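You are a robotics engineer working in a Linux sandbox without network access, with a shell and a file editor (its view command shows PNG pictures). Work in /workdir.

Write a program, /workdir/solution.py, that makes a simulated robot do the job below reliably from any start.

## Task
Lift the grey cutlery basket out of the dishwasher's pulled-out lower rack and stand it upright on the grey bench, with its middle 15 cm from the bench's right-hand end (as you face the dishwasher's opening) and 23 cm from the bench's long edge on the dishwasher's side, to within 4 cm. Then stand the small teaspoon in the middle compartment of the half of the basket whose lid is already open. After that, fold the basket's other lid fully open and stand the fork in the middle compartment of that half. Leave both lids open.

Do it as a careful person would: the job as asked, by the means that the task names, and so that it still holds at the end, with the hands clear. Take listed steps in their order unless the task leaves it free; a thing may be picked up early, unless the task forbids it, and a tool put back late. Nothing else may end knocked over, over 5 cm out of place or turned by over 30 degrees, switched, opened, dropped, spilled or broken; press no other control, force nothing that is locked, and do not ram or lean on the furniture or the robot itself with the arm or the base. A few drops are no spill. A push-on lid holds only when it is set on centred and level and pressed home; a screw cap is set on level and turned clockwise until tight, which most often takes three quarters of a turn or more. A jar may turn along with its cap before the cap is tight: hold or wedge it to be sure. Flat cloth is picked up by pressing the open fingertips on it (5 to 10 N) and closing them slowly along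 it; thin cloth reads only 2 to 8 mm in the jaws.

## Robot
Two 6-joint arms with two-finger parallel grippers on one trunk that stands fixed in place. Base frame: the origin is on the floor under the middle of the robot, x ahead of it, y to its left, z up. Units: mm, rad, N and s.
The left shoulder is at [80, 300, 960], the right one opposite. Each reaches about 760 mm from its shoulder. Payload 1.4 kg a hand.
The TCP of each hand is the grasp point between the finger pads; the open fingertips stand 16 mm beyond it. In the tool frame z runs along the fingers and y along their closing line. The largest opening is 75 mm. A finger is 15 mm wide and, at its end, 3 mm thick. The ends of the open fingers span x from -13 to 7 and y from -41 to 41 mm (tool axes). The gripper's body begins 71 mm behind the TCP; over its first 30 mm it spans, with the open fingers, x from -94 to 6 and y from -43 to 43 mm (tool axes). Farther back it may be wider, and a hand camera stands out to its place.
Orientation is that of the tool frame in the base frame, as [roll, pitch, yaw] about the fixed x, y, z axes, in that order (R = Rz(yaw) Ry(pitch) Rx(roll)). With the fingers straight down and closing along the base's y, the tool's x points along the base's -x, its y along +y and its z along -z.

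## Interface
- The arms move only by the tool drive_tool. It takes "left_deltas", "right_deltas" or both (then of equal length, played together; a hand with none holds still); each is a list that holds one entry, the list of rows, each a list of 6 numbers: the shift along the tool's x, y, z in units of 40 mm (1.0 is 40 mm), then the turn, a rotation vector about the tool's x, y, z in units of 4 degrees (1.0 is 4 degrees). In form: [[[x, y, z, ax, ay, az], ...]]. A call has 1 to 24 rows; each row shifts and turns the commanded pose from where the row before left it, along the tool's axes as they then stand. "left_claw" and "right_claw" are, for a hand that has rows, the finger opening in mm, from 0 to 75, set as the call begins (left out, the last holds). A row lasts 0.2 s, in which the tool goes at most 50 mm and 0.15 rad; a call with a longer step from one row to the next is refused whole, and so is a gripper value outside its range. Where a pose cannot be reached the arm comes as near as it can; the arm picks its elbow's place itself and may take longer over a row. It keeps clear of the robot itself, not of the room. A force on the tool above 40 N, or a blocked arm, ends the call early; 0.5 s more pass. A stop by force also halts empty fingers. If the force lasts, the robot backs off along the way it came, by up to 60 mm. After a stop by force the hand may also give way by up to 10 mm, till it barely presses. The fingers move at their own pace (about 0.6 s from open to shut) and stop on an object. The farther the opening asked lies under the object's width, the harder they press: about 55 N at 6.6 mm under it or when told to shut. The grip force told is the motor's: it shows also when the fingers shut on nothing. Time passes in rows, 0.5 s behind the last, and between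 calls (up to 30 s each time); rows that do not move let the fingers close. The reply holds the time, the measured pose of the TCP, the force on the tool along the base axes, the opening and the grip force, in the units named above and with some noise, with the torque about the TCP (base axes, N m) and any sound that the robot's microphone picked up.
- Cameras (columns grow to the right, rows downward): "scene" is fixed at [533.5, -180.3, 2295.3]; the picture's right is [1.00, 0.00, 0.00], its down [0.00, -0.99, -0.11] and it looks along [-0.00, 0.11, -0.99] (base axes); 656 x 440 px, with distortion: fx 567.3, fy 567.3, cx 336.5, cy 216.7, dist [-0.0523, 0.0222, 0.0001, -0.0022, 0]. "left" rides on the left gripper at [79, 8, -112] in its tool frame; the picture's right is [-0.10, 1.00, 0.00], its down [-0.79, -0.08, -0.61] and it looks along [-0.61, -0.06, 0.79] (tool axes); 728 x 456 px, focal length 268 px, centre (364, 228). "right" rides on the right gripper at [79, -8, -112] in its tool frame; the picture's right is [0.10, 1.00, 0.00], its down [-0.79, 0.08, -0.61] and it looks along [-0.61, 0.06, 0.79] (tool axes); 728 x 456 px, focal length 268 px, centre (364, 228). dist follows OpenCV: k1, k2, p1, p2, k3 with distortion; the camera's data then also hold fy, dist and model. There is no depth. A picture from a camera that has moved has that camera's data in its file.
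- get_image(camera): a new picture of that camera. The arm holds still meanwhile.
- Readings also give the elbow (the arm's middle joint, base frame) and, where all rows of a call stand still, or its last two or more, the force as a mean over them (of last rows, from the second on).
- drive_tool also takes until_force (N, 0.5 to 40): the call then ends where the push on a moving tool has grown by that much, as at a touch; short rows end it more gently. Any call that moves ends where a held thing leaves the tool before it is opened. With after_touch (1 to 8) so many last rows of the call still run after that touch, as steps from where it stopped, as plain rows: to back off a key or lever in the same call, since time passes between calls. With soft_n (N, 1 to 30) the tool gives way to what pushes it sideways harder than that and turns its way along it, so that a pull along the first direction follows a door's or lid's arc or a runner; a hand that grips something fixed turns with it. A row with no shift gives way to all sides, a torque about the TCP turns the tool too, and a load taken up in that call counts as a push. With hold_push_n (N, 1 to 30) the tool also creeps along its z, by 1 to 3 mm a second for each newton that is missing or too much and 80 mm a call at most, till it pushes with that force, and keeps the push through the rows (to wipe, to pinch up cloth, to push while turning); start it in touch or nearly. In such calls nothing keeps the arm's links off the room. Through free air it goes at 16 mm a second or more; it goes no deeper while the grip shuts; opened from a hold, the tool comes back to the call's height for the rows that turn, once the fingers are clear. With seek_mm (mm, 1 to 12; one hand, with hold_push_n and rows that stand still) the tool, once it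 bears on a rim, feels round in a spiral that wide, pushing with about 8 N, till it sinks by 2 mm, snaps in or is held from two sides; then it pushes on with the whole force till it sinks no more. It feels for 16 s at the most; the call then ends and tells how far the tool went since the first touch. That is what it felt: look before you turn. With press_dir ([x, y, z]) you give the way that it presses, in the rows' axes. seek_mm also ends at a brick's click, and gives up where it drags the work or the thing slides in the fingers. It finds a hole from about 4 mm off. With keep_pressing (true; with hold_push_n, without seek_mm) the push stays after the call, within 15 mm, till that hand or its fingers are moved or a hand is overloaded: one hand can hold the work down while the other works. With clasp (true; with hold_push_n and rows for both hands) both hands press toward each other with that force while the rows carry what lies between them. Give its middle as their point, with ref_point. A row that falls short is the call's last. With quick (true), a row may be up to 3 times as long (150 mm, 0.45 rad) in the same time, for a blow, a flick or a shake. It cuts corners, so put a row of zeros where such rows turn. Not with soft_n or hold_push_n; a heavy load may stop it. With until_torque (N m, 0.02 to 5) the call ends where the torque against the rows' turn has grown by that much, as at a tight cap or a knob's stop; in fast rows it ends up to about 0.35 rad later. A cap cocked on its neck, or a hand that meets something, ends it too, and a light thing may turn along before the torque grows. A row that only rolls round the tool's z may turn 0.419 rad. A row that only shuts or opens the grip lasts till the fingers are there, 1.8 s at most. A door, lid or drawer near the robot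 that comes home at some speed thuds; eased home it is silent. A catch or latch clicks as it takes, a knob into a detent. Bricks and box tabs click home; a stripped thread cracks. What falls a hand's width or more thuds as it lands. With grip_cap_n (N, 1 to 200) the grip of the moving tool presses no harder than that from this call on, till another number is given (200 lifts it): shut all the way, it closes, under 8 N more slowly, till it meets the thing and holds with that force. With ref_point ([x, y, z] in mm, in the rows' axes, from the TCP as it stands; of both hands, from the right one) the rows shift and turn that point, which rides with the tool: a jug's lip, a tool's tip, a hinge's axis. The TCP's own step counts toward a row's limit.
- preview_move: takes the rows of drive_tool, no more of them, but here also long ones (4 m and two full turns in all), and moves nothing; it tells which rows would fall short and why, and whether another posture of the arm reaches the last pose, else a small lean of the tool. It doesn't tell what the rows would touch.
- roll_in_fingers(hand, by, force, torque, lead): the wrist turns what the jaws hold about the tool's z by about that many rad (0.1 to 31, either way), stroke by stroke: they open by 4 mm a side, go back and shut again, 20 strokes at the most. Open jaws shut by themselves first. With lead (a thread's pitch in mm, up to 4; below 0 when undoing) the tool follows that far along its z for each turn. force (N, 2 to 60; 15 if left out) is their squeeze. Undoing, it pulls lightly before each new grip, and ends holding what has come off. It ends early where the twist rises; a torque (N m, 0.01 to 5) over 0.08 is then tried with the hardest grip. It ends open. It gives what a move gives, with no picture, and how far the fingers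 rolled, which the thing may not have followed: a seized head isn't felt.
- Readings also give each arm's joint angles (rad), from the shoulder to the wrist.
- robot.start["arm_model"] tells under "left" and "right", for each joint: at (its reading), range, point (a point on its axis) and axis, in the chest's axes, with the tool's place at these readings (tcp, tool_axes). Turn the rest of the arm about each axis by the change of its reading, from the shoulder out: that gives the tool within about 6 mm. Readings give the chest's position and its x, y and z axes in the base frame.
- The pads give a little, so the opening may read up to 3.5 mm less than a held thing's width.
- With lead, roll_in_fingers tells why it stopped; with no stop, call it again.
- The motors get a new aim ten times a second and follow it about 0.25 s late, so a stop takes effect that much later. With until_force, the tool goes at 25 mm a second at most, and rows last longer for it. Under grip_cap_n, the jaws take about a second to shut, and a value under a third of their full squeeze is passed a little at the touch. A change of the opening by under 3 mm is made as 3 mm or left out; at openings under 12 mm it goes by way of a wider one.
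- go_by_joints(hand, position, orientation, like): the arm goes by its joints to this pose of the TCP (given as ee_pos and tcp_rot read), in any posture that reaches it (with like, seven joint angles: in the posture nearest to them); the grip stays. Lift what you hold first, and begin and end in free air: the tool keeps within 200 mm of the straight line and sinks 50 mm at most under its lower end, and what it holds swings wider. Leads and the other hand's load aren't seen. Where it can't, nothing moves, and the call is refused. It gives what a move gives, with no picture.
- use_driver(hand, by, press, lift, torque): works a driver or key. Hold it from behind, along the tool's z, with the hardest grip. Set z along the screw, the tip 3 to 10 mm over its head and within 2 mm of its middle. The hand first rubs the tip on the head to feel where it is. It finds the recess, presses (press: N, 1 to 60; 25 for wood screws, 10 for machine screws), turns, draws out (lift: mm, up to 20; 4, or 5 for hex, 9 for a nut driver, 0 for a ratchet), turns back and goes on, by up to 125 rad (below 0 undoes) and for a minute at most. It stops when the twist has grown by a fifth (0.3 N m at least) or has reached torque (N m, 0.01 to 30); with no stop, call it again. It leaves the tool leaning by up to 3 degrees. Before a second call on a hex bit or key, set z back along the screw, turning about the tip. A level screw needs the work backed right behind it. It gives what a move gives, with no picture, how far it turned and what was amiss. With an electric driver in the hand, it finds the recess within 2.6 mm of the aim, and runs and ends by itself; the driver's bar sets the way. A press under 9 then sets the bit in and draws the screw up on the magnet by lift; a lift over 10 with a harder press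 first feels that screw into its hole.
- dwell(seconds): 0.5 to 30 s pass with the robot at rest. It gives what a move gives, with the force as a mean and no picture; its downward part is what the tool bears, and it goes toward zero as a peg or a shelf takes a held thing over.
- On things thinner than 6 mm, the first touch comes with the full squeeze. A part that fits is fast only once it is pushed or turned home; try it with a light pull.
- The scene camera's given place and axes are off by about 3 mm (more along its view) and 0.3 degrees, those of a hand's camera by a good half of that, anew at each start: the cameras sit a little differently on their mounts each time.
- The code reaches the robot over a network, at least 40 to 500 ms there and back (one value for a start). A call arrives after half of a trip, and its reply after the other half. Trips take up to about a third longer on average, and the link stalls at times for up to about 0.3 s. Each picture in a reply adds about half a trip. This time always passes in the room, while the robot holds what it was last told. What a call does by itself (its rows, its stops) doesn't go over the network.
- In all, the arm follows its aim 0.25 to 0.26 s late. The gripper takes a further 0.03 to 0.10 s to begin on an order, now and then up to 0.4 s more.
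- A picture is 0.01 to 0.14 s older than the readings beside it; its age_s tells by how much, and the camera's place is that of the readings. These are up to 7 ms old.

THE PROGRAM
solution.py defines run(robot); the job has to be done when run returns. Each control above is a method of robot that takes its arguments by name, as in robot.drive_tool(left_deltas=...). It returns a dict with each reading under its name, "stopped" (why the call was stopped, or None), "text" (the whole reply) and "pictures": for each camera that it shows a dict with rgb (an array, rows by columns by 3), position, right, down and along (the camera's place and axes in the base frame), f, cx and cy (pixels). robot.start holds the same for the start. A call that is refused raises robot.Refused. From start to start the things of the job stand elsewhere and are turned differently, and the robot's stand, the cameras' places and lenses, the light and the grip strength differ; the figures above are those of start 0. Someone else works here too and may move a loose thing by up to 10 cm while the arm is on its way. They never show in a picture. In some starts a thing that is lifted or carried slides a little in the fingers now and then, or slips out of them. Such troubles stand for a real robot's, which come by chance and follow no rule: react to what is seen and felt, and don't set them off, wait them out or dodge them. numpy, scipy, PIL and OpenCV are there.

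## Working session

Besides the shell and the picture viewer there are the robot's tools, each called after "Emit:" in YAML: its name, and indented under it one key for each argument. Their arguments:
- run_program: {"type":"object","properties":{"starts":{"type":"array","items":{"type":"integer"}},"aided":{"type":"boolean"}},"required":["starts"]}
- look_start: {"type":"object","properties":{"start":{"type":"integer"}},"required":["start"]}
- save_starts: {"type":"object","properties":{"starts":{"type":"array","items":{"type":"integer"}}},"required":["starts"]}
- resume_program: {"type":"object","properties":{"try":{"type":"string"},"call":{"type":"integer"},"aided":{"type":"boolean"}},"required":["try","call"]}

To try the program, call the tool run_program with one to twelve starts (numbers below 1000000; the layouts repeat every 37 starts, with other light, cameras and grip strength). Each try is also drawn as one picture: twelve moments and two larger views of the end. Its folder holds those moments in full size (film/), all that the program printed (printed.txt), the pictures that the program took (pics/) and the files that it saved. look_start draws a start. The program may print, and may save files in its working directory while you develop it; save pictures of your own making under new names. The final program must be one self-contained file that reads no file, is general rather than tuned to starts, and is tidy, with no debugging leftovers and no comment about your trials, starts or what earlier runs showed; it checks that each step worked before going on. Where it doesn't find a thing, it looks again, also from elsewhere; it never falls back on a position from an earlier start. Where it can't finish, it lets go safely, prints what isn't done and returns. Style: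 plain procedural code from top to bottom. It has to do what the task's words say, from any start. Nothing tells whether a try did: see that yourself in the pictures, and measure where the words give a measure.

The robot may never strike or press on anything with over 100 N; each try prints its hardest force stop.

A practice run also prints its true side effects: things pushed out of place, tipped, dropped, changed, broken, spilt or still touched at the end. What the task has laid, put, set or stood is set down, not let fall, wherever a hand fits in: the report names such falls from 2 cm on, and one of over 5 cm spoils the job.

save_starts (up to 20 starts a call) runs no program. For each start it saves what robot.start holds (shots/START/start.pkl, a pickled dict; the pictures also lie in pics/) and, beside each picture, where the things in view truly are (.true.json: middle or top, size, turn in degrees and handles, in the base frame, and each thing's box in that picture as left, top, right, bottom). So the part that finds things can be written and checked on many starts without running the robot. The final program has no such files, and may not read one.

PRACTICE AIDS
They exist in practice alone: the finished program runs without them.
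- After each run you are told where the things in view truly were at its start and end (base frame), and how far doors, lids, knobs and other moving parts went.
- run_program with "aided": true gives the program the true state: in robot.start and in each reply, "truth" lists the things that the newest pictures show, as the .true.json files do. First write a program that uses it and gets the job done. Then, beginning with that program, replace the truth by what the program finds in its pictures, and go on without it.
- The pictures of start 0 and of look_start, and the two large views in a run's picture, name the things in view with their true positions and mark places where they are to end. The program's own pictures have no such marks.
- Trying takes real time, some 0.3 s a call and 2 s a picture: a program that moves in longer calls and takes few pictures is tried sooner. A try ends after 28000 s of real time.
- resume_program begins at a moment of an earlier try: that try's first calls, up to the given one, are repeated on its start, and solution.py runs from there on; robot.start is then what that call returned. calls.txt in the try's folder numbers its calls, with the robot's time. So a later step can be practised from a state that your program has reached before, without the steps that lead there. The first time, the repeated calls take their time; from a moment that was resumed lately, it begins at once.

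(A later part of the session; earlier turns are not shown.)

Emit:
run_program:
  starts: [37,42,45,49,51,60,64,91]
  aided: true

```text
start 37: the program ran to its end; ended at 573 s after 285 calls; force stops 0; side effects: none; picture: runs/025_start37/film.png
truly, at the start (base frame, mm): cutlery basket middle [696.0, -236.0, 946.0], turned 165.0 degrees; loading bench top [1000.0, 85.0, 710.0], turned -180.0 degrees; teaspoon middle [428.0, 250.0, 717.0], turned -57.0 degrees; right basket lid middle [649.0, -224.0, 965.0], turned to -0.0 degrees (shut 0.0, open 86.0); fork middle [223.0, 226.0, 721.0], turned 66.0 degrees; basket middle right well top [659.0, -226.0, 840.0], turned 165.0 degrees; steel dishwasher lower rack middle [710.0, -292.0, 880.0], slid to 525.0 (shut 0.0, open 525.0); left basket lid middle [710.0, -240.0, 1001.0], turned to 86.0 degrees (shut 0.0, open 86.0); steel dishwasher door middle [717.0, -266.0, 764.0], turned to 90.0 degrees (shut 0.0, open 90.0)
truly, at the end (base frame, mm): cutlery basket middle [336.0, -43.0, 819.0], turned -104.0 degrees; loading bench top [1000.0, 85.0, 710.0], turned -180.0 degrees; teaspoon middle [349.0, -10.0, 781.0], turned 56.0 degrees; basket middle left well top [346.0, -6.0, 713.0], turned -104.0 degrees; right basket lid middle [333.0, -58.0, 874.0], turned to 86.0 degrees (shut 0.0, open 86.0); fork middle [329.0, -71.0, 810.0], turned 78.0 degrees; basket middle right well top [327.0, -81.0, 713.0], turned -104.0 degrees; left basket lid middle [340.0, -29.0, 874.0], turned to 86.0 degrees (shut 0.0, open 86.0)
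truly, parts that move: right basket lid turns from 0 (shut) to 86 (open) degrees: -0 at the start, -0 to 86 on the way, 86 at the end; steel dishwasher lower rack slides from 0 (shut) to 525 (open) mm: 525 at the start, 525 to 525 on the way, 525 at the end; left basket lid turns from 0 (shut) to 86 (open) degrees: 86 at the start, 85.9 to 86 on the way, 86 at the end; steel dishwasher door turns from 0 (shut) to 90 (open) degrees: 90 at the start, 90 to 90 on the way, 90 at the end; steel dishwasher tablet cover slides from 0 (shut) to 66 (open) mm: 66 at the start, 66 to 66 on the way, 66 at the end; steel dishwasher cover release key slides from 0 (shut) to 2 (open) mm: -0 at the start, -0 to -0 on the way, -0 at the end
0.5 0.85705847
lid plan 45.4933098964038 right [-52.7   3.5 -21.4]
178 swept r t 365.7 p [328.1 -77.6 917.6] err [ 1.5 -2.2 -1.5] [-0.4 -0.   0.3] F [-1.6, -1.5, 0.8] open 0.0
basket off by [ 1.1 11.5 -0. ]
basket seen [-3.5  3.2 -0.1] [ 72.6 -82.7  24. ]
lid 1 84.25 0.5825355
basket off by [ 1.2 11.4 -0. ]
fork options 14r64/-56 13r56/-72 13r56/-56 13r64/-72 12r74/-56 10r56/-72u 10r48/-72u 10r56/-56u 9r48/-56u [-208.6 -208.  -209.4 -207.3 -208.7  -35.1  -42.2  -35.1  -42.2]
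relay fork 15.087692260742188 left [295.  266.4 710. ] 119.89999999999999 [-0.6  0.  -0.8] 0.0
fork seen [219.8 221.6 704.8] 66.0095805030348
fork tracked [220.7 220.6 704.4] 66.41825669657518 0.5069938690803539
197 touch l t 413.8 p [213.3 203.1 728. ] err [-0.1 -0.6  6.8] [-0.8  0.6  0.6] F [-1.3, 3.5, 9.7] open 49.8
sits [-19.9   0.1  23.7] [-18.5   0.   18.9] 14.6
in hand 0.6 [ 8.1 -2.   0. ] [ 0.1 -0.  -0.5]
basket off by [ 1.1 11.4 -0. ]
fork options 14r64/-56 13r56/-72 13r56/-56 13r64/-72 12r74/-56 10r56/-72u 10r48/-72u 9r48/-56u [15.1  3.2  5.7 15.1 -1.4  3.5 -1.2 10.2]
fork seen [289.5 271.2 715.4] 116.12365080215628
fork tracked [289.5 277.5 714.8] 116.15376880945452 0.3354132439412814
244 touch r t 490.7 p [320.2 228.5 727.8] err [ 4.2  5.2 16.2] [ 1.5 -1.1  0.1] F [-5.6, -6.7, 5.0] open 50.1
sits [-56.8  -6.7  12.9] [-60.3   0.   18.8] 9.4
in hand 0.61 [-3.3  0.8 -0. ] [ 0.1 -0.1  0.8]
basket seen [-3.   7.3  1.8] [ 76.3 -56.8  23. ]
in hand 0.44 [-5.9  0.6 -0.4] [0.3 0.1 0.5]
basket seen [-2.1 -5.5  2.6] [  80.9 -172.    22. ]
standing 13.390777587890625 [ 59.1   1.2 155.6]
basket seen [ 0.5  2.2 -1.5] [  61.6 -139.2   24. ]
262 foot [ 55.7  -0.4 131.3] r t 528.0 p [323.8 -99.4 993. ] err [-0.5  1.1 -0.8] [ 0.1  0.4 -0. ] F [1.2, 0.4, -1.8] open 9.1
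264 foot [56.1  2.1 97.5] r t 530.9 p [ 324.7 -100.5  959.3] err [0.5 0.  0.5] [ 0.1 -0.1  0.2] F [0.3, 0.7, 1.0] open 9.1
265 foot [56.3  1.9 57.8] r t 532.5 p [ 323.6 -100.5  919.5] err [-0.6  0.1  0.8] [ 0.  -0.3  0.3] F [1.3, -1.6, 4.0] open 9.1
266 foot [56.2  2.4 21.9] r t 534.1 p [ 323.7 -100.6  883.6] err [-0.5 -0.1 -0.1] [ 0.  -0.3  0.2] F [2.4, -0.1, 1.1] open 9.1
272 touch [51.1  4.7  4.5] r t 540.5 p [325.1 -98.5 866.1] err [0.9 2.1 6.4] [ 0.8 -1.1  0.7] F [0.1, -0.6, 4.2] open 9.1
basket off by [ 1.1 11.5 -0. ]
basket seen [-4.5  9.1  1.7] [ 80.8 -44.1  24. ]
lid 1 86.5 0.39188734
basket off by [ 1.2 11.4 -0. ]
basket seen [-5.2  2.3  0.3] [78.8 32.2 24. ]
lid -1 89.5 0.7991306
basket off by [ 1.1 11.3 -0. ]
Done.

start 42: the program ran to its end; ended at 633 s after 295 calls; force stops 0; side effects: none; picture: runs/025_start42/film.png
truly, at the start (base frame, mm): cutlery basket middle [696.0, -286.0, 946.0], turned 165.0 degrees; loading bench top [1000.0, 35.0, 710.0], turned -180.0 degrees; teaspoon middle [509.0, 199.0, 717.0], turned 136.0 degrees; basket middle left well top [734.0, -296.0, 840.0], turned 165.0 degrees; right basket lid middle [649.0, -274.0, 965.0], turned to -0.0 degrees (shut 0.0, open 86.0); fork middle [321.0, 310.0, 721.0], turned -20.0 degrees; basket middle right well top [659.0, -276.0, 840.0], turned 165.0 degrees; steel dishwasher lower rack middle [710.0, -342.0, 880.0], slid to 525.0 (shut 0.0, open 525.0); left basket lid middle [710.0, -290.0, 1001.0], turned to 86.0 degrees (shut 0.0, open 86.0); steel dishwasher door middle [717.0, -316.0, 764.0], turned to 90.0 degrees (shut 0.0, open 90.0)
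truly, at the end (base frame, mm): cutlery basket middle [334.0, -86.0, 819.0], turned -104.0 degrees; loading bench top [1000.0, 35.0, 710.0], turned -180.0 degrees; teaspoon middle [331.0, -46.0, 778.0], turned 30.0 degrees; basket middle left well top [343.0, -48.0, 713.0], turned -104.0 degrees; right basket lid middle [330.0, -100.0, 874.0], turned to 86.0 degrees (shut 0.0, open 86.0); fork middle [323.0, -118.0, 810.0], turned -97.0 degrees; left basket lid middle [337.0, -72.0, 874.0], turned to 86.0 degrees (shut 0.0, open 86.0)
truly, parts that move: right basket lid turns from 0 (shut) to 86 (open) degrees: -0 at the start, -0 to 86 on the way, 86 at the end; steel dishwasher lower rack slides from 0 (shut) to 525 (open) mm: 525 at the start, 525 to 525 on the way, 525 at the end; left basket lid turns from 0 (shut) to 86 (open) degrees: 86 at the start, 80.9 to 86 on the way, 86 at the end; steel dishwasher door turns from 0 (shut) to 90 (open) degrees: 90 at the start, 90 to 90 on the way, 90 at the end; steel dishwasher tablet cover slides from 0 (shut) to 66 (open) mm: 66 at the start, 66 to 66 on the way, 66 at the end; steel dishwasher cover release key slides from 0 (shut) to 2 (open) mm: -0 at the start, -0 to -0 on the way, -0 at the end
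 at call 189 t 405.7 ['stand_piece', 'pick_up']
basket off by [ 1.2 12.9  0.1]
fork options 14r64/-56 13r56/-72 13r64/-72 13r56/-56 12r74/-56 10r56/-72u 10r48/-72u 10r48/-56u 10r64/-72u 10r64/-56u 10r56/-56u [ -18.2  -13.1  -12.6  -19.1  -20.7   26.4   21.1   30.     5.9 -205.2   23.4]
fork seen [295.4 266.2 721.8] 111.29691922806434
fork tracked [297.9 260.7 719.7] 112.10509877754068 0.2684335158957447
213 touch r t 456.2 p [322.2 197.7 731.8] err [-1.6  1.  19.5] [ 0.   1.7 -0.3] F [-0.9, -2.7, 9.1] open 49.7
sits [-65.7  -8.6  11.6] [-68.9   0.   14.6] 10.3
in hand 0.0 [-0.  0.  0.] [ 0.  0. -0.]
Setback: the right arm finds no free way
   at call 217 t 461.6 ['stand_piece', 'put_in_basket', 'poise_piece', 'measure_basket', 'look_from', 'travel']
find fork [289.6 272.2 710. ] [('fork', np.float64(0.41), array([293., 265.]))]
basket off by [ 1.4 12.9  0.1]
fork options 14r64/-56 13r56/-72 13r64/-72 13r56/-56 12r74/-56 10r56/-72u 10r48/-72u 10r48/-56u 10r64/-72u 10r64/-56u 10r56/-56u [   3.     9.8    9.     3.3   -0.6   29.1   24.4   30.     4.3 -205.2   19.8]
fork seen [301.  267.8 721.4] 115.14853102758002
fork tracked [299.9 263.9 718.3] 115.47257562672193 0.27985735321610167
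259 touch r t 558.4 p [336.  189.2 731.2] err [0.2 0.6 7.4] [ 0.5 -0.3  0. ] F [-1.1, -1.5, 3.0] open 49.9
sits [-82.4  -0.4  12.7] [-83.4   0.   15.5] 10.6
in hand 0.0 [-0.  0.  0.] [-0.  0. -0.]
basket seen [ 2.2  3.9 -7.2] [ 83.5 -60.8  23. ]
in hand 0.0 [0. 0. 0.] [0. 0. 0.]
basket seen [ 1.6 -0.1  3.2] [ 84.9 -46.3  24. ]
standing 10.52093505859375 [ 60.1   1.3 188.4]
basket seen [-0.1 -0.7  1.3] [ 84.5 -78.2  20. ]
274 foot [ 56.9   3.1 133.2] r t 589.6 p [ 321.4 -139.9 1021.6] err [0.4 0.1 0.8] [ 0.3 -0.3  0.1] F [-2.7, 1.9, -0.7] open 10.6
275 foot [56.8  2.8 98.5] r t 591.4 p [ 321.8 -139.7  986.9] err [0.8 0.3 1. ] [ 0.3 -0.1  0.1] F [0.3, -0.7, 1.3] open 10.6
276 foot [55.5  3.3 59.5] r t 593.3 p [ 321.6 -138.7  947.9] err [0.5 1.3 2.1] [ 0.3 -0.4  0.1] F [-0.4, -1.0, 2.3] open 10.6
277 foot [55.8  3.6 23.9] r t 595.1 p [ 322.3 -139.   912.3] err [1.3 1.  1.5] [ 0.3 -0.2  0.2] F [-0.1, -1.0, 1.5] open 10.6
281 touch [49.6  1.8 14.3] r t 599.6 p [ 321.6 -137.7  902.5] err [0.6 2.3 7.7] [ 1.9 -0.3  0.4] F [1.6, -1.7, 3.2] open 10.3
basket off by [ 1.1 12.9  0.1]
basket seen [ 4.6  3.2 -3.4] [ 81.4 -40.3  24. ]
lid 1 87.25 0.47236452
basket off by [ 1.1 12.9  0.1]
basket seen [ 1.2 -1.5  0.2] [ 78.9 -17.8  24. ]
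lid -1 91.0 0.71278393
basket off by [ 1.1 13.   0.1]
Done.

start 45: the program ran to its end; ended at 542 s after 310 calls; force stops 0; side effects: none; picture: runs/025_start45/film.png
truly, at the start (base frame, mm): cutlery basket middle [696.0, -236.0, 946.0], turned 165.0 degrees; loading bench top [1000.0, 85.0, 710.0], turned -180.0 degrees; teaspoon middle [559.0, 200.0, 717.0], turned 11.0 degrees; right basket lid middle [649.0, -224.0, 965.0], turned to -0.0 degrees (shut 0.0, open 86.0); fork middle [334.0, 124.0, 721.0], turned 3.0 degrees; basket middle right well top [659.0, -226.0, 840.0], turned 165.0 degrees; steel dishwasher lower rack middle [710.0, -292.0, 880.0], slid to 525.0 (shut 0.0, open 525.0); left basket lid middle [710.0, -240.0, 1001.0], turned to 86.0 degrees (shut 0.0, open 86.0); steel dishwasher door middle [717.0, -266.0, 764.0], turned to 90.0 degrees (shut 0.0, open 90.0)
truly, at the end (base frame, mm): cutlery basket middle [335.0, -41.0, 819.0], turned -103.0 degrees; loading bench top [1000.0, 85.0, 710.0], turned -180.0 degrees; teaspoon middle [343.0, -3.0, 779.0], turned 70.0 degrees; basket middle left well top [344.0, -3.0, 713.0], turned -103.0 degrees; right basket lid middle [332.0, -55.0, 874.0], turned to 86.0 degrees (shut 0.0, open 86.0); fork middle [336.0, -80.0, 808.0], turned -142.0 degrees; left basket lid middle [338.0, -27.0, 874.0], turned to 86.0 degrees (shut 0.0, open 86.0)
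truly, parts that move: right basket lid turns from 0 (shut) to 86 (open) degrees: -0 at the start, -0 to 86 on the way, 86 at the end; steel dishwasher lower rack slides from 0 (shut) to 525 (open) mm: 525 at the start, 525 to 525 on the way, 525 at the end; left basket lid turns from 0 (shut) to 86 (open) degrees: 86 at the start, 85.9 to 86 on the way, 86 at the end; steel dishwasher door turns from 0 (shut) to 90 (open) degrees: 90 at the start, 90 to 90 on the way, 90 at the end; steel dishwasher tablet cover slides from 0 (shut) to 66 (open) mm: 66 at the start, 66 to 66 on the way, 66 at the end; steel dishwasher cover release key slides from 0 (shut) to 2 (open) mm: -0 at the start, -0 to -0 on the way, -0 at the end; front cup shelf turns from 0 (shut) to 95 (open) degrees: -0 at the start, -0 to -0 on the way, -0 at the end
1963891546 right [-52.7   3.5 -21.4]
202 swept r t 363.3 p [325.5 -73.6 922.2] err [ 2.1 -0.8  1.5] [ 0.3 -0.2 -0. ] F [-3.0, -3.0, 2.8] open 0.0
basket off by [ 1.4 13.   0.1]
basket seen [-1.2 -2.4  0.5] [ 69.  -96.7  23. ]
lid 1 87.25 0.5146043
basket off by [ 1.4 13.1  0.1]
fork options 14r64/-56 13r56/-72 13r56/-56 13r64/-72 13r74/-56 10r56/-72u 10r64/-56u 10r48/-72u 10r48/-56u 10r56/-56u [-205.2 -205.2 -205.2 -205.2 -205.2 -205.2 -205.2 -205.2 -205.2 -205.2]
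relay fork 22.612385930962276 left [423.8 181.  710. ] -4.900000000000015 [ 0.  0. -1.] 0.0
fork seen [359.9 189.3 710.4] -59.82725759748258
fork tracked [362.6 191.9 711.6] -60.13024308080172 0.3702647612402643
226 touch l t 412.3 p [332.8 243.3 727.4] err [-0.4  0.2  5.9] [0.1 0.2 0.2] F [-3.8, -0.4, 8.7] open 49.5
sits [-58.4   1.   16. ] [-59.   0.  16.] 9.7
in hand 0.0 [-0. -0.  0.] [ 0.  0. -0.]
basket off by [ 1.7 13.   0.1]
fork options 14r64/-56 13r56/-72 13r56/-56 13r64/-72 13r74/-56 10r48/-56u 10r64/-56u 10r56/-56u 10r48/-72u [  12.2   12.5   22.6   13.5 -205.2   13.2 -205.2 -205.2   12.4]
fork seen [413.5 182.1 713.6] -3.957088885653703
fork tracked [407.  183.5 713.8] -4.180438669935998 0.276700347215246
266 touch r t 471.7 p [346.7 192.2 727.7] err [2.  4.2 9. ] [ 0.8 -0.3 -0.3] F [-1.3, -4.9, 3.9] open 50.0
sits [-60.    6.6  13.8] [-62.5   0.   18.9] 9.7
in hand 0.6 [ 5.1 -2.3 -0. ] [ 0.1  0.1 -1.1]
basket seen [-2.   4.9  1.8] [ 75.4 -58.2  23. ]
in hand 0.36 [-2.8  0.7  0. ] [ 0.1 -0.   0.2]
basket seen [-3.1  5.9 -0.2] [ 61.6 -47.7  21. ]
standing 13.353012084960938 [ 63.1 -13.8 174. ]
basket seen [-0.5 -4.2  1.5] [ 68.2 -79.2  20. ]
286 foot [ 55.8  -3.8 134.1] r t 504.5 p [ 304.9  -93.2 1012.1] err [ 1.4  0.1 -0.2] [0.  0.  0.1] F [-0.2, 1.6, -0.2] open 9.5
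288 foot [56.8 -4.8 98.3] r t 506.7 p [304.1 -93.9 976.3] err [ 0.6 -0.6 -1. ] [ 0.   0.2 -0.6] F [3.2, 1.6, 1.0] open 9.5
289 foot [56.7 -4.5 59.4] r t 508.3 p [304.2 -94.  937.4] err [ 0.7 -0.7  0.1] [ 0.2  0.2 -0.6] F [0.6, -1.1, 3.0] open 9.5
290 foot [57.4 -5.2 25.1] r t 509.7 p [303.  -94.6 903.1] err [-0.5 -1.3  0.8] [ 0.2  0.1 -0.6] F [-0.2, -1.5, 2.5] open 9.5
297 touch [48.9  0.   2.6] r t 515.2 p [306.7 -90.7 880.2] err [3.2 2.6 5.9] [ 1.3 -1.  -0.5] F [-2.5, -1.9, 4.7] open 9.5
basket off by [ 1.7 12.9  0.1]
basket seen [-2.9  5.9  1.9] [ 78.8 -60.2  24. ]
lid 1 85.75 0.39135036
basket off by [ 1.6 13.   0. ]
basket seen [3.4 1.7 2.8] [80.9  7.4 24. ]
lid -1 88.75 0.7864854
basket off by [ 1.7 13.   0.1]
Done.

start 49: the program ran to its end; ended at 1069 s after 444 calls; force stops 0; side effects: none; picture: runs/025_start49/film.png
truly, at the start (base frame, mm): cutlery basket middle [746.0, -286.0, 946.0], turned 165.0 degrees; loading bench top [1050.0, 35.0, 710.0], turned -180.0 degrees; teaspoon middle [393.0, 112.0, 717.0], turned 73.0 degrees; right basket lid middle [699.0, -274.0, 965.0], turned to -0.0 degrees (shut 0.0, open 86.0); fork middle [332.0, 281.0, 721.0], turned -153.0 degrees; basket middle right well top [709.0, -276.0, 840.0], turned 165.0 degrees; steel dishwasher lower rack middle [760.0, -342.0, 880.0], slid to 525.0 (shut 0.0, open 525.0); left basket lid middle [760.0, -290.0, 1001.0], turned to 86.0 degrees (shut 0.0, open 86.0); steel dishwasher door middle [767.0, -316.0, 764.0], turned to 90.0 degrees (shut 0.0, open 90.0)
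truly, at the end (base frame, mm): cutlery basket middle [383.0, -91.0, 819.0], turned -104.0 degrees; loading bench top [1050.0, 35.0, 710.0], turned -180.0 degrees; teaspoon middle [390.0, -55.0, 781.0], turned 73.0 degrees; right basket lid middle [370.0, -138.0, 838.0], turned to -0.0 degrees (shut 0.0, open 86.0); fork middle [332.0, 281.0, 721.0], turned -153.0 degrees; basket middle right well top [373.0, -129.0, 713.0], turned -104.0 degrees; left basket lid middle [386.0, -77.0, 874.0], turned to 86.0 degrees (shut 0.0, open 86.0)
truly, parts that move: right basket lid turns from 0 (shut) to 86 (open) degrees: -0 at the start, -0 to -0 on the way, -0 at the end; steel dishwasher lower rack slides from 0 (shut) to 525 (open) mm: 525 at the start, 525 to 525 on the way, 525 at the end; left basket lid turns from 0 (shut) to 86 (open) degrees: 86 at the start, 85.8 to 86 on the way, 86 at the end; steel dishwasher door turns from 0 (shut) to 90 (open) degrees: 90 at the start, 90 to 90 on the way, 90 at the end; steel dishwasher tablet cover slides from 0 (shut) to 66 (open) mm: 66 at the start, 66 to 66 on the way, 66 at the end; steel dishwasher cover release key slides from 0 (shut) to 2 (open) mm: -0 at the start, -0 to -0 on the way, -0 at the end
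k', np.float64(0.1), array([240., -33.])), ('fork', np.float64(0.1), array([262.,  67.]))]
find teaspoon [547.9 -70.1 710. ] []
find teaspoon [ 549.5 -250.1  710. ] [('fork', np.float64(0.15), array([ 414., -220.])), ('fork', np.float64(0.14), array([ 428., -281.])), ('fork', np.float64(0.1), array([ 357., -206.]))]
Setback: the teaspoon is not to be seen on the bench
   at call 401 t 914.6 ['stand_piece']
find teaspoon [325.5 282.5 710. ] [('fork', np.float64(0.58), array([324., 281.])), ('fork', np.float64(0.22), array([236., 232.])), ('fork', np.float64(0.09), array([272., 302.]))]
find teaspoon [236.  231.7 711.3] [('fork', np.float64(0.69), array([324., 276.])), ('teaspoon', np.float64(0.21), array([238., 227.])), ('teaspoon', np.float64(0.14), array([260., 210.])), ('fork', np.float64(0.09), array([291., 297.]))]
find teaspoon [ 283.8 -182.8  710. ] [('fork', np.float64(0.11), array([ 318., -253.])), ('fork', np.float64(0.1), array([ 342., -263.])), ('teaspoon', np.float64(0.09), array([ 380., -256.]))]
find teaspoon [ 318.1 -252.7  713.3] [('fork', np.float64(0.14), array([ 388., -218.]))]
find teaspoon [ 388.1 -217.6  711.4] [('fork', np.float64(0.12), array([ 346., -199.])), ('fork', np.float64(0.12), array([ 295., -245.]))]
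find teaspoon [ 346.1 -199.   700.6] [('teaspoon', np.float64(0.15), array([ 343., -225.])), ('teaspoon', np.float64(0.15), array([ 302., -187.])), ('teaspoon', np.float64(0.09), array([ 362., -262.]))]
find teaspoon [316.3 117.9 710. ] [('fork', np.float64(0.12), array([247., -74.])), ('fork', np.float64(0.1), array([292.,  17.]))]
find teaspoon [247.2 -73.6 715.9] [('teaspoon', np.float64(0.13), array([ 240., -103.]))]
find teaspoon [546.3 119.9 710. ] []
find teaspoon [544.8 289.9 710. ] [('fork', np.float64(0.55), array([330., 280.])), ('teaspoon', np.float64(0.1), array([429., 349.]))]
find teaspoon [317.9 -72.1 710. ] [('fork', np.float64(0.12), array([255., -20.])), ('fork', np.float64(0.09), array([268.,  15.]))]
find teaspoon [255.1 -19.6 709.8] [('fork', np.float64(0.11), array([383.,  68.])), ('fork', np.float64(0.09), array([261., 180.]))]
find teaspoon [547.9 -70.1 710. ] []
find teaspoon [ 549.5 -250.1  710. ] [('fork', np.float64(0.12), array([ 346., -232.])), ('fork', np.float64(0.09), array([ 432., -287.]))]
Setback: the teaspoon is not to be seen on the bench
   at call 442 t 1059.0 ['stand_piece']
Not done: stand the teaspoon in the basket; open the second lid; stand the fork in the basket; check the result

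start 51: the program ran to its end; ended at 636 s after 311 calls; force stops 0; side effects: none; picture: runs/025_start51/film.png
truly, at the start (base frame, mm): cutlery basket middle [696.0, -236.0, 946.0], turned 165.0 degrees; loading bench top [1000.0, 85.0, 710.0], turned -180.0 degrees; teaspoon middle [522.0, 174.0, 717.0], turned -40.0 degrees; right basket lid middle [649.0, -224.0, 965.0], turned to -0.0 degrees (shut 0.0, open 86.0); fork middle [261.0, 250.0, 721.0], turned 146.0 degrees; basket middle right well top [659.0, -226.0, 840.0], turned 165.0 degrees; steel dishwasher lower rack middle [710.0, -292.0, 880.0], slid to 525.0 (shut 0.0, open 525.0); left basket lid middle [710.0, -240.0, 1001.0], turned to 86.0 degrees (shut 0.0, open 86.0); steel dishwasher door middle [717.0, -266.0, 764.0], turned to 90.0 degrees (shut 0.0, open 90.0)
truly, at the end (base frame, mm): cutlery basket middle [336.0, -41.0, 819.0], turned -105.0 degrees; loading bench top [1000.0, 85.0, 710.0], turned -180.0 degrees; teaspoon middle [342.0, 19.0, 778.0], turned -44.0 degrees; basket middle left well top [346.0, -3.0, 713.0], turned -105.0 degrees; right basket lid middle [333.0, -55.0, 874.0], turned to 86.0 degrees (shut 0.0, open 86.0); fork middle [326.0, -78.0, 809.0], turned -107.0 degrees; basket middle right well top [326.0, -78.0, 713.0], turned -105.0 degrees; left basket lid middle [340.0, -26.0, 874.0], turned to 86.0 degrees (shut 0.0, open 86.0)
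truly, parts that move: right basket lid turns from 0 (shut) to 86 (open) degrees: -0 at the start, -0 to 86 on the way, 86 at the end; steel dishwasher lower rack slides from 0 (shut) to 525 (open) mm: 525 at the start, 525 to 525 on the way, 525 at the end; left basket lid turns from 0 (shut) to 86 (open) degrees: 86 at the start, 85.7 to 86 on the way, 86 at the end; steel dishwasher door turns from 0 (shut) to 90 (open) degrees: 90 at the start, 90 to 90 on the way, 90 at the end; steel dishwasher tablet cover slides from 0 (shut) to 66 (open) mm: 66 at the start, 66 to 66 on the way, 66 at the end; steel dishwasher cover release key slides from 0 (shut) to 2 (open) mm: -0 at the start, -0 to -0 on the way, -0 at the end
[ 3.4 14.7  0.1]
basket seen [-0.5 -2.1 -0.4] [ 96. -75.  24.]
lid 1 -0.5 0.8498663
lid plan 41.06898869469576 right [-51.4   1.8 -24.7]
208 swept r t 461.3 p [327.7 -72.2 916.5] err [ 2.2 -0.1 -0.7] [-0.2  0.1 -0. ] F [-3.0, -2.8, 1.7] open 0.0
basket off by [ 3.  14.8  0.1]
basket seen [ 0.7 -0.8 -0.6] [ 69.3 -63.   24. ]
lid 1 87.25 0.59236306
basket off by [ 3.4 14.8  0.1]
fork options 14r64/-56 13r56/-56 13r64/-72 13r56/-72 13r74/-56 10r48/-56u 10r48/-72u [-205.2 -205.2 -205.2 -205.2 -205.2 -205.2 -205.2]
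relay fork 11.075202941894531 left [288.  269.1 710. ] 119.99999999999999 [ 0.  0. -1.] 0.0
fork seen [258.9 253.5 706.5] 146.42351401785078
fork tracked [256.4 253.7 706.8] 145.00550050581185 0.18349930756149077
232 touch l t 513.7 p [297.4 224.6 724.6] err [-2.4  1.3  7.8] [ 0.3  0.4 -0.2] F [-3.9, 1.0, 10.4] open 50.0
sits [-51.8   0.4  17.9] [-53.   0.  16.] 9.2
in hand 0.34 [-5.9  0.5 -0.5] [-0.4  0.   1.2]
basket off by [ 3.5 14.7  0.1]
fork options 14r64/-56 13r56/-56 13r64/-72 13r56/-72 13r74/-56 10r48/-56u 10r48/-72u [ 6.6  6.9 11.1 -0.3  2.2  6.8 -4.5]
fork seen [286.2 267.8 722. ] 119.8732175150946
fork tracked [284.2 271.2 722.7] 119.8121950801023 0.407154447760636
274 touch r t 573.4 p [324.9 207.4 732.8] err [2.8 2.4 9.4] [ 0.4 -0.4  0.2] F [-6.4, -8.2, 3.3] open 49.6
sits [-73.9  -1.9  10.4] [-76.3   0.   18.8] 9.9
in hand 0.64 [-4.8  0.8  0.3] [ 0.2 -0.   0.4]
basket seen [1.4 3.4 3.1] [ 74.4 -33.5  23. ]
in hand 0.66 [-2.   0.4 -0.5] [-0.2 -0.   0.3]
basket seen [ 0.7 -4.7  0.9] [ 77.9 -48.9  24. ]
standing 13.54376220703125 [ 55.9  -0.  174. ]
basket seen [-2.3  3.3 -0.4] [ 73.8 -47.5  24. ]
289 foot [ 57.5   0.2 131. ] r t 596.6 p [ 322.7  -93.6 1011.7] err [ 0.8 -0.3 -1. ] [ 0.1 -0.1 -0.3] F [3.4, 0.3, 0.0] open 9.9
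290 foot [59.1 -1.3 97.4] r t 598.0 p [321.4 -94.1 978.1] err [-0.5 -0.8  0.4] [-0.1  0.1  0.1] F [-0.5, 0.2, 2.1] open 9.9
291 foot [58.5 -1.  56.9] r t 599.7 p [321.2 -93.7 937.6] err [-0.7 -0.4 -0.1] [-0.1 -0.1 -0. ] F [0.0, -0.1, 1.3] open 9.9
292 foot [57.4 -0.5 22.6] r t 601.3 p [321.9 -92.8 903.3] err [-0.   0.6  0.6] [-0.1 -0.1  0.1] F [0.4, 0.1, 3.2] open 9.9
298 touch [54.4  2.3  3.7] r t 606.4 p [323.  -91.8 884.4] err [1.2 1.5 5.7] [ 0.4 -0.9  0.3] F [-0.6, 0.1, 4.7] open 9.9
basket off by [ 3.2 14.8  0.1]
basket seen [0.5 4.7 3. ] [ 80.1 -36.2  24. ]
lid 1 86.5 0.4936595
basket off by [ 3.3 14.8  0.1]
basket seen [-1.   5.4 -0.4] [78.4 10.8 24. ]
lid -1 91.75 0.7613122
basket off by [ 3.1 14.8  0.1]
Done.

start 60: the program ran to its end; ended at 138 s after 75 calls; force stops 0; side effects: basket was dropped, not set down; cutlery basket was let fall 10 cm into its place; picture: runs/025_start60/film.png
truly, at the start (base frame, mm): cutlery basket middle [361.0, -695.0, 946.0], turned 120.0 degrees; loading bench top [803.0, -682.0, 710.0], turned 135.0 degrees; teaspoon middle [547.0, -156.0, 717.0], turned -123.0 degrees; right basket lid middle [336.0, -653.0, 965.0], turned to -0.0 degrees (shut 0.0, open 86.0); fork middle [419.0, 12.0, 721.0], turned 76.0 degrees; left basket lid middle [368.0, -707.0, 1001.0], turned to 86.0 degrees (shut 0.0, open 86.0); steel dishwasher lower rack middle [331.0, -744.0, 880.0], slid to 525.0 (shut 0.0, open 525.0); steel dishwasher door middle [354.0, -731.0, 764.0], turned to 90.0 degrees (shut 0.0, open 90.0); steel dishwasher tablet cover middle [552.0, -584.0, 814.0], slid to 66.0 (shut 0.0, open 66.0)
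truly, at the end (base frame, mm): cutlery basket middle [275.0, -284.0, 852.0], turned -161.0 degrees; loading bench top [803.0, -682.0, 710.0], turned 135.0 degrees; teaspoon middle [547.0, -156.0, 717.0], turned -123.0 degrees; basket middle left well top [326.0, -307.0, 753.0], turned -161.0 degrees; right basket lid middle [227.0, -294.0, 869.0], turned to -0.0 degrees (shut 0.0, open 86.0); fork middle [419.0, 12.0, 721.0], turned 76.0 degrees; left basket lid middle [282.0, -261.0, 904.0], turned to 86.0 degrees (shut 0.0, open 86.0)
truly, parts that move: right basket lid turns from 0 (shut) to 86 (open) degrees: -0 at the start, -0 to -0 on the way, -0 at the end; left basket lid turns from 0 (shut) to 86 (open) degrees: 86 at the start, 84.5 to 86 on the way, 86 at the end; steel dishwasher lower rack slides from 0 (shut) to 525 (open) mm: 525 at the start, 525 to 525 on the way, 525 at the end; steel dishwasher door turns from 0 (shut) to 90 (open) degrees: 90 at the start, 90 to 90 on the way, 90 at the end; steel dishwasher tablet cover slides from 0 (shut) to 66 (open) mm: 66 at the start, 66 to 66 on the way, 66 at the end; steel dishwasher cover release key slides from 0 (shut) to 2 (open) mm: -0 at the start, -0 to -0 on the way, -0 at the end
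ure_basket', 'confirm_basket']
basket off by [37.5 41.4  0.1]
shift 38 38 29.999999999999996 right [  0. -35. 203.] [ 0.  0. -1.] room -1.2777557373046875
basket seen None [11.1 -5.5  6. ]
Setback: the right hand does not see the basket where it was
   at call 60 t 124.4 ['place_basket', 'shift_basket', 'measure_basket', 'confirm_basket']
basket off by [38.  40.1  0.1]
shift 38 38 29.999999999999996 right [  0.  35. 203.] [ 0.  0. -1.] room -0.93194580078125
basket seen None [13.4  1.   7. ]
Setback: the right hand does not see the basket where it was
   at call 65 t 129.0 ['place_basket', 'shift_basket', 'measure_basket', 'confirm_basket']
basket off by [37.8 40.8  0.1]
shift 38 38 29.999999999999996 right [  0. -35. 203.] [ 0.  0. -1.] room -1.01263427734375
basket seen None [11.9 -2.   5. ]
Setback: the right hand does not see the basket where it was
   at call 70 t 133.2 ['place_basket', 'shift_basket', 'measure_basket', 'confirm_basket']
basket off by [38.2 39.7  0. ]
shift 38 38 29.999999999999996 right [  0. -35. 203.] [ 0.  0. -1.] room -0.9443359375
basket seen None [12.9 -2.6  5. ]
Setback: the right hand does not see the basket where it was
   at call 75 t 137.1 ['place_basket', 'shift_basket', 'measure_basket', 'confirm_basket']
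Traceback (most recent call last):
  File "solution.py", line 1728, in run
    try: _run(_Spy(robot))
         ~~~~^^^^^^^^^^^^^
  File "solution.py", line 1696, in run
    while steps and attempt(*steps[0][1:]):
                    ~~~~~~~^^^^^^^^^^^^^^^
  File "solution.py", line 1677, in attempt
    _note(trouble)  #D
    ~~~~~^^^^^^^^^
  File "solution.py", line 1725, in _note
    if not isinstance(trouble, (Setback, WORLD['robot'].Refused)) or _SEEN.count(_SEEN[-1]) >= 5: raise trouble
                                                                                                  ^^^^^^^^^^^^^
  File "solution.py", line 1673, in attempt
    step(*args)
    ~~~~^^^^^^^
  File "solution.py", line 1318, in place_basket
    shift_basket()
    ~~~~~~~~~~~~^^
  File "solution.py", line 1278, in shift_basket
    measure_basket(hand, backed(from_above @ grip, 45))
    ~~~~~~~~~~~~~~^^^^^^^^^^^^^^^^^^^^^^^^^^^^^^^^^^^^^
  File "solution.py", line 1057, in measure_basket
    confirm_basket(cam)
    ~~~~~~~~~~~~~~^^^^^
  File "solution.py", line 1048, in confirm_basket
    raise Setback('the %s hand does not see the basket where it was' % cam['name'])
<run_path>.Setback: the right hand does not see the basket where it was

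start 64: the program ran to its end; ended at 820 s after 299 calls; force stops 0; side effects: none; picture: runs/025_start64/film.png
truly, at the start (base frame, mm): cutlery basket middle [746.0, -236.0, 946.0], turned 165.0 degrees; loading bench top [1050.0, 85.0, 710.0], turned -180.0 degrees; teaspoon middle [587.0, 198.0, 717.0], turned -49.0 degrees; right basket lid middle [699.0, -224.0, 965.0], turned to -0.0 degrees (shut 0.0, open 86.0); fork middle [366.0, 210.0, 721.0], turned 9.0 degrees; basket middle right well top [709.0, -226.0, 840.0], turned 165.0 degrees
truly, at the end (base frame, mm): cutlery basket middle [384.0, -41.0, 819.0], turned -105.0 degrees; loading bench top [1050.0, 85.0, 710.0], turned -180.0 degrees; teaspoon middle [408.0, -7.0, 777.0], turned 137.0 degrees; basket middle left well top [394.0, -3.0, 713.0], turned -105.0 degrees; right basket lid middle [372.0, -88.0, 838.0], turned to -0.0 degrees (shut 0.0, open 86.0); fork middle [366.0, 210.0, 721.0], turned 9.0 degrees; basket middle right well top [374.0, -79.0, 713.0], turned -105.0 degrees; left basket lid middle [388.0, -27.0, 874.0], turned to 86.0 degrees (shut 0.0, open 86.0); steel dishwasher lower rack middle [760.0, -292.0, 880.0], slid to 525.0 (shut 0.0, open 525.0); steel dishwasher door middle [767.0, -266.0, 764.0], turned to 90.0 degrees (shut 0.0, open 90.0); steel dishwasher tablet cover middle [803.0, -22.0, 814.0], slid to 66.0 (shut 0.0, open 66.0)
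truly, parts that move: right basket lid turns from 0 (shut) to 86 (open) degrees: -0 at the start, -0 to -0 on the way, -0 at the end; steel dishwasher tablet cover slides from 0 (shut) to 66 (open) mm: 66 at the start, 66 to 66 on the way, 66 at the end; steel dishwasher cover release key slides from 0 (shut) to 2 (open) mm: -0 at the start, -0 to -0 on the way, -0 at the end; left basket lid turns from 0 (shut) to 86 (open) degrees: 86 at the start, 84.4 to 86 on the way, 86 at the end; steel dishwasher lower rack slides from 0 (shut) to 525 (open) mm: 525 at the start, 525 to 525 on the way, 525 at the end; steel dishwasher door turns from 0 (shut) to 90 (open) degrees: 90 at the start, 90 to 90 on the way, 90 at the end; front cup shelf turns from 0 (shut) to 95 (open) degrees: -0 at the start, -0 to -0 on the way, -0 at the end
[263.1 186.1 716.5] [('fork', np.float64(0.15), array([277., 194.])), ('fork', np.float64(0.12), array([269.,  24.])), ('fork', np.float64(0.1), array([275., 101.]))]
find teaspoon [555. 167. 710.] [('fork', np.float64(0.38), array([368., 210.])), ('fork', np.float64(0.11), array([460., 235.]))]
find teaspoon [324.7 336.6 710. ] [('fork', np.float64(0.22), array([365., 214.])), ('fork', np.float64(0.09), array([397., 240.]))]
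find teaspoon [554.7 337.  710. ] []
find teaspoon [325.3 -23.4 710. ] [('fork', np.float64(0.12), array([267., 171.])), ('teaspoon', np.float64(0.1), array([309., 134.])), ('fork', np.float64(0.09), array([266., 136.]))]
find teaspoon [555.3 -23.  710. ] [('fork', np.float64(0.16), array([459., 147.]))]
find teaspoon [459.1 147.1 714.3] [('fork', np.float64(0.46), array([367., 211.])), ('fork', np.float64(0.18), array([243., 196.]))]
find teaspoon [ 555.6 -203.   710. ] [('fork', np.float64(0.19), array([ 443., -271.])), ('fork', np.float64(0.13), array([ 462., -201.])), ('fork', np.float64(0.1), array([ 385., -179.])), ('fork', np.float64(0.1), array([ 409., -244.]))]
find teaspoon [ 442.9 -271.1  700.8] [('fork', np.float64(0.22), array([ 478., -188.])), ('fork', np.float64(0.15), array([ 400., -154.])), ('teaspoon', np.float64(0.11), array([ 438., -271.])), ('fork', np.float64(0.1), array([ 341., -192.]))]
find teaspoon [ 478.2 -188.1  717.7] [('fork', np.float64(0.29), array([ 477., -181.])), ('fork', np.float64(0.18), array([ 443., -269.])), ('fork', np.float64(0.15), array([ 336., -148.]))]
Setback: the teaspoon is not to be seen on the bench
   at call 299 t 819.9 ['stand_piece']
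Traceback (most recent call last):
  File "solution.py", line 1728, in run
    try: _run(_Spy(robot))
         ~~~~^^^^^^^^^^^^^
  File "solution.py", line 1696, in run
    while steps and attempt(*steps[0][1:]):
                    ~~~~~~~^^^^^^^^^^^^^^^
  File "solution.py", line 1677, in attempt
    _note(trouble)  #D
    ~~~~~^^^^^^^^^
  File "solution.py", line 1725, in _note
    if not isinstance(trouble, (Setback, WORLD['robot'].Refused)) or _SEEN.count(_SEEN[-1]) >= 5: raise trouble
                                                                                                  ^^^^^^^^^^^^^
  File "solution.py", line 1673, in attempt
    step(*args)
    ~~~~^^^^^^^
  File "solution.py", line 1617, in stand_piece
    raise Setback('the %s is not to be seen on the bench' % name)
<run_path>.Setback: the teaspoon is not to be seen on the bench

start 91: the program ran to its end; ended at 461 s after 250 calls; force stops 0; side effects: none; picture: runs/025_start91/film.png
truly, at the start (base frame, mm): cutlery basket middle [696.0, -236.0, 946.0], turned 165.0 degrees; loading bench top [1000.0, 85.0, 710.0], turned -180.0 degrees; teaspoon middle [413.0, 182.0, 717.0], turned -103.0 degrees; right basket lid middle [649.0, -224.0, 965.0], turned to -0.0 degrees (shut 0.0, open 86.0); fork middle [229.0, 208.0, 721.0], turned -56.0 degrees; basket middle right well top [659.0, -226.0, 840.0], turned 165.0 degrees; steel dishwasher lower rack middle [710.0, -292.0, 880.0], slid to 525.0 (shut 0.0, open 525.0); left basket lid middle [710.0, -240.0, 1001.0], turned to 86.0 degrees (shut 0.0, open 86.0); steel dishwasher door middle [717.0, -266.0, 764.0], turned to 90.0 degrees (shut 0.0, open 90.0)
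truly, at the end (base frame, mm): cutlery basket middle [333.0, -53.0, 819.0], turned -104.0 degrees; loading bench top [1000.0, 85.0, 710.0], turned -180.0 degrees; teaspoon middle [359.0, -19.0, 779.0], turned 107.0 degrees; basket middle left well top [342.0, -15.0, 713.0], turned -104.0 degrees; right basket lid middle [329.0, -67.0, 874.0], turned to 86.0 degrees (shut 0.0, open 86.0); fork middle [329.0, -88.0, 810.0], turned -104.0 degrees; left basket lid middle [336.0, -39.0, 874.0], turned to 86.0 degrees (shut 0.0, open 86.0)
truly, parts that move: right basket lid turns from 0 (shut) to 86 (open) degrees: -0 at the start, -0 to 86 on the way, 86 at the end; steel dishwasher lower rack slides from 0 (shut) to 525 (open) mm: 525 at the start, 525 to 525 on the way, 525 at the end; left basket lid turns from 0 (shut) to 86 (open) degrees: 86 at the start, 82.8 to 86 on the way, 86 at the end; steel dishwasher door turns from 0 (shut) to 90 (open) degrees: 90 at the start, 90 to 90 on the way, 90 at the end; steel dishwasher tablet cover slides from 0 (shut) to 66 (open) mm: 66 at the start, 66 to 66 on the way, 66 at the end; front cup shelf turns from 0 (shut) to 95 (open) degrees: -0 at the start, -0 to -0 on the way, -0 at the end; steel dishwasher cover release key slides from 0 (shut) to 2 (open) mm: -0 at the start, -0 to -0 on the way, -0 at the end
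[-202.1 -202.  -202.9 -201.1 -201.9   20.6   12.6   15.9   23.9   23.2]
fork seen [284.8 258.6 709.9] 54.86626687151431
Setback: the fork cannot be taken that way
   at call 157 t 298.3 ['stand_piece', 'pick_up']
basket off by [-2.4 -0.2  0. ]
fork options 14r64/-56 13r56/-72 13r56/-56 13r74/-56 12r64/-72 10r48/-56u 10r48/-72u 10r56/-72u 9r56/-56u 9r64/-56u [-168.7 -168.3 -170.5 -168.5 -166.5  -20.   -29.2  -25.4  -16.2  -10.8]
relay fork 23.437946319580078 left [429.6 177.8 710. ] -5.000000000000009 [-0.1  0.  -1. ] 0.0
fork seen [301.8 248.4 711.9] 54.36044809539198
fork tracked [296.9 243.4 711.1] 54.63486941029824 0.2913751536241165
172 touch l t 336.4 p [263.6 196.8 729.2] err [-0.4 -0.3  7. ] [-0.1 -0.4  0.1] F [-2.7, 3.3, 12.0] open 49.8
sits [-56.9  -1.5  18.1] [-56.7   0.   17.2] 9.9
in hand 0.0 [-0.  0.  0.] [-0.  0.  0.]
basket off by [-2.3 -0.2  0. ]
fork options 14r64/-56 13r56/-72 13r56/-56 13r74/-56 12r64/-72 10r48/-56u 10r48/-72u 10r56/-72u 9r56/-56u 9r64/-56u [  16.1   16.6   25.4 -205.2   17.6   17.1   15.8    4.  -205.2 -205.2]
fork seen [413.5 189.9 706.6] -4.732279134418192
fork tracked [410.9 184.4 705.4] -4.815238667716636 0.36559249236001107
211 touch r t 393.4 p [349.7 193.8 720.1] err [ 1.1  4.2 17.8] [ 0.7 -1.  -0.3] F [-2.8, -4.9, 4.7] open 49.8
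sits [-61.3   7.7  14.8] [-62.5   0.   18.9] 9.5
in hand 0.53 [-1.2 -1.8  0.1] [ 0.  -0.  -0.9]
basket seen [-9.7  7.9  4.3] [  54.3 -158.6   14. ]
in hand 0.25 [-9.2  0.1 -0.1] [-0.1 -0.1 -2.3]
basket seen [0.4 0.6 6.4] [  70.3 -166.3   24. ]
standing 13.299429893493652 [ 51.3  -4.  165.6]
basket seen [-0.7  4.6 -1.1] [  69.6 -141.1   24. ]
227 foot [ 57.7   1.8 132. ] r t 421.2 p [ 311.7  -92.  1010.4] err [ 0.4  0.6 -0. ] [ 0.  -0.1  0.1] F [1.4, 0.8, 0.9] open 9.5
228 foot [58.2  1.6 96.6] r t 422.6 p [310.8 -92.2 974.9] err [-0.5  0.4 -0.5] [-0.1 -0.2  0.2] F [-3.3, -0.8, -0.2] open 9.5
229 foot [56.7  2.2 57.8] r t 424.1 p [311.  -90.9 936.1] err [-0.3  1.6  0.7] [-0.1 -0.5  0.4] F [0.3, -1.4, 2.2] open 9.5
230 foot [57.6  1.5 22.4] r t 425.5 p [310.5 -91.5 900.7] err [-0.8  1.1  0.3] [-0.2 -0.3  0.3] F [0.8, -1.6, 3.1] open 9.5
237 touch [52.   4.6 -0.5] r t 431.2 p [313.1 -89.1 877.9] err [1.8 3.5 5.5] [ 0.6 -0.9  0.4] F [1.7, 0.5, 4.8] open 9.5
basket off by [-2.2 -0.1  0. ]
basket seen [-9.5 -1.2  5. ] [ 72.9 -78.2  23. ]
lid 1 85.75 0.5021398
basket off by [-2.2 -0.2  0. ]
basket seen [0.  6.5 5.1] [ 78.8 -14.6  24. ]
lid -1 89.5 0.7185256
basket off by [-2.1 -0.1  0. ]
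Done.
```

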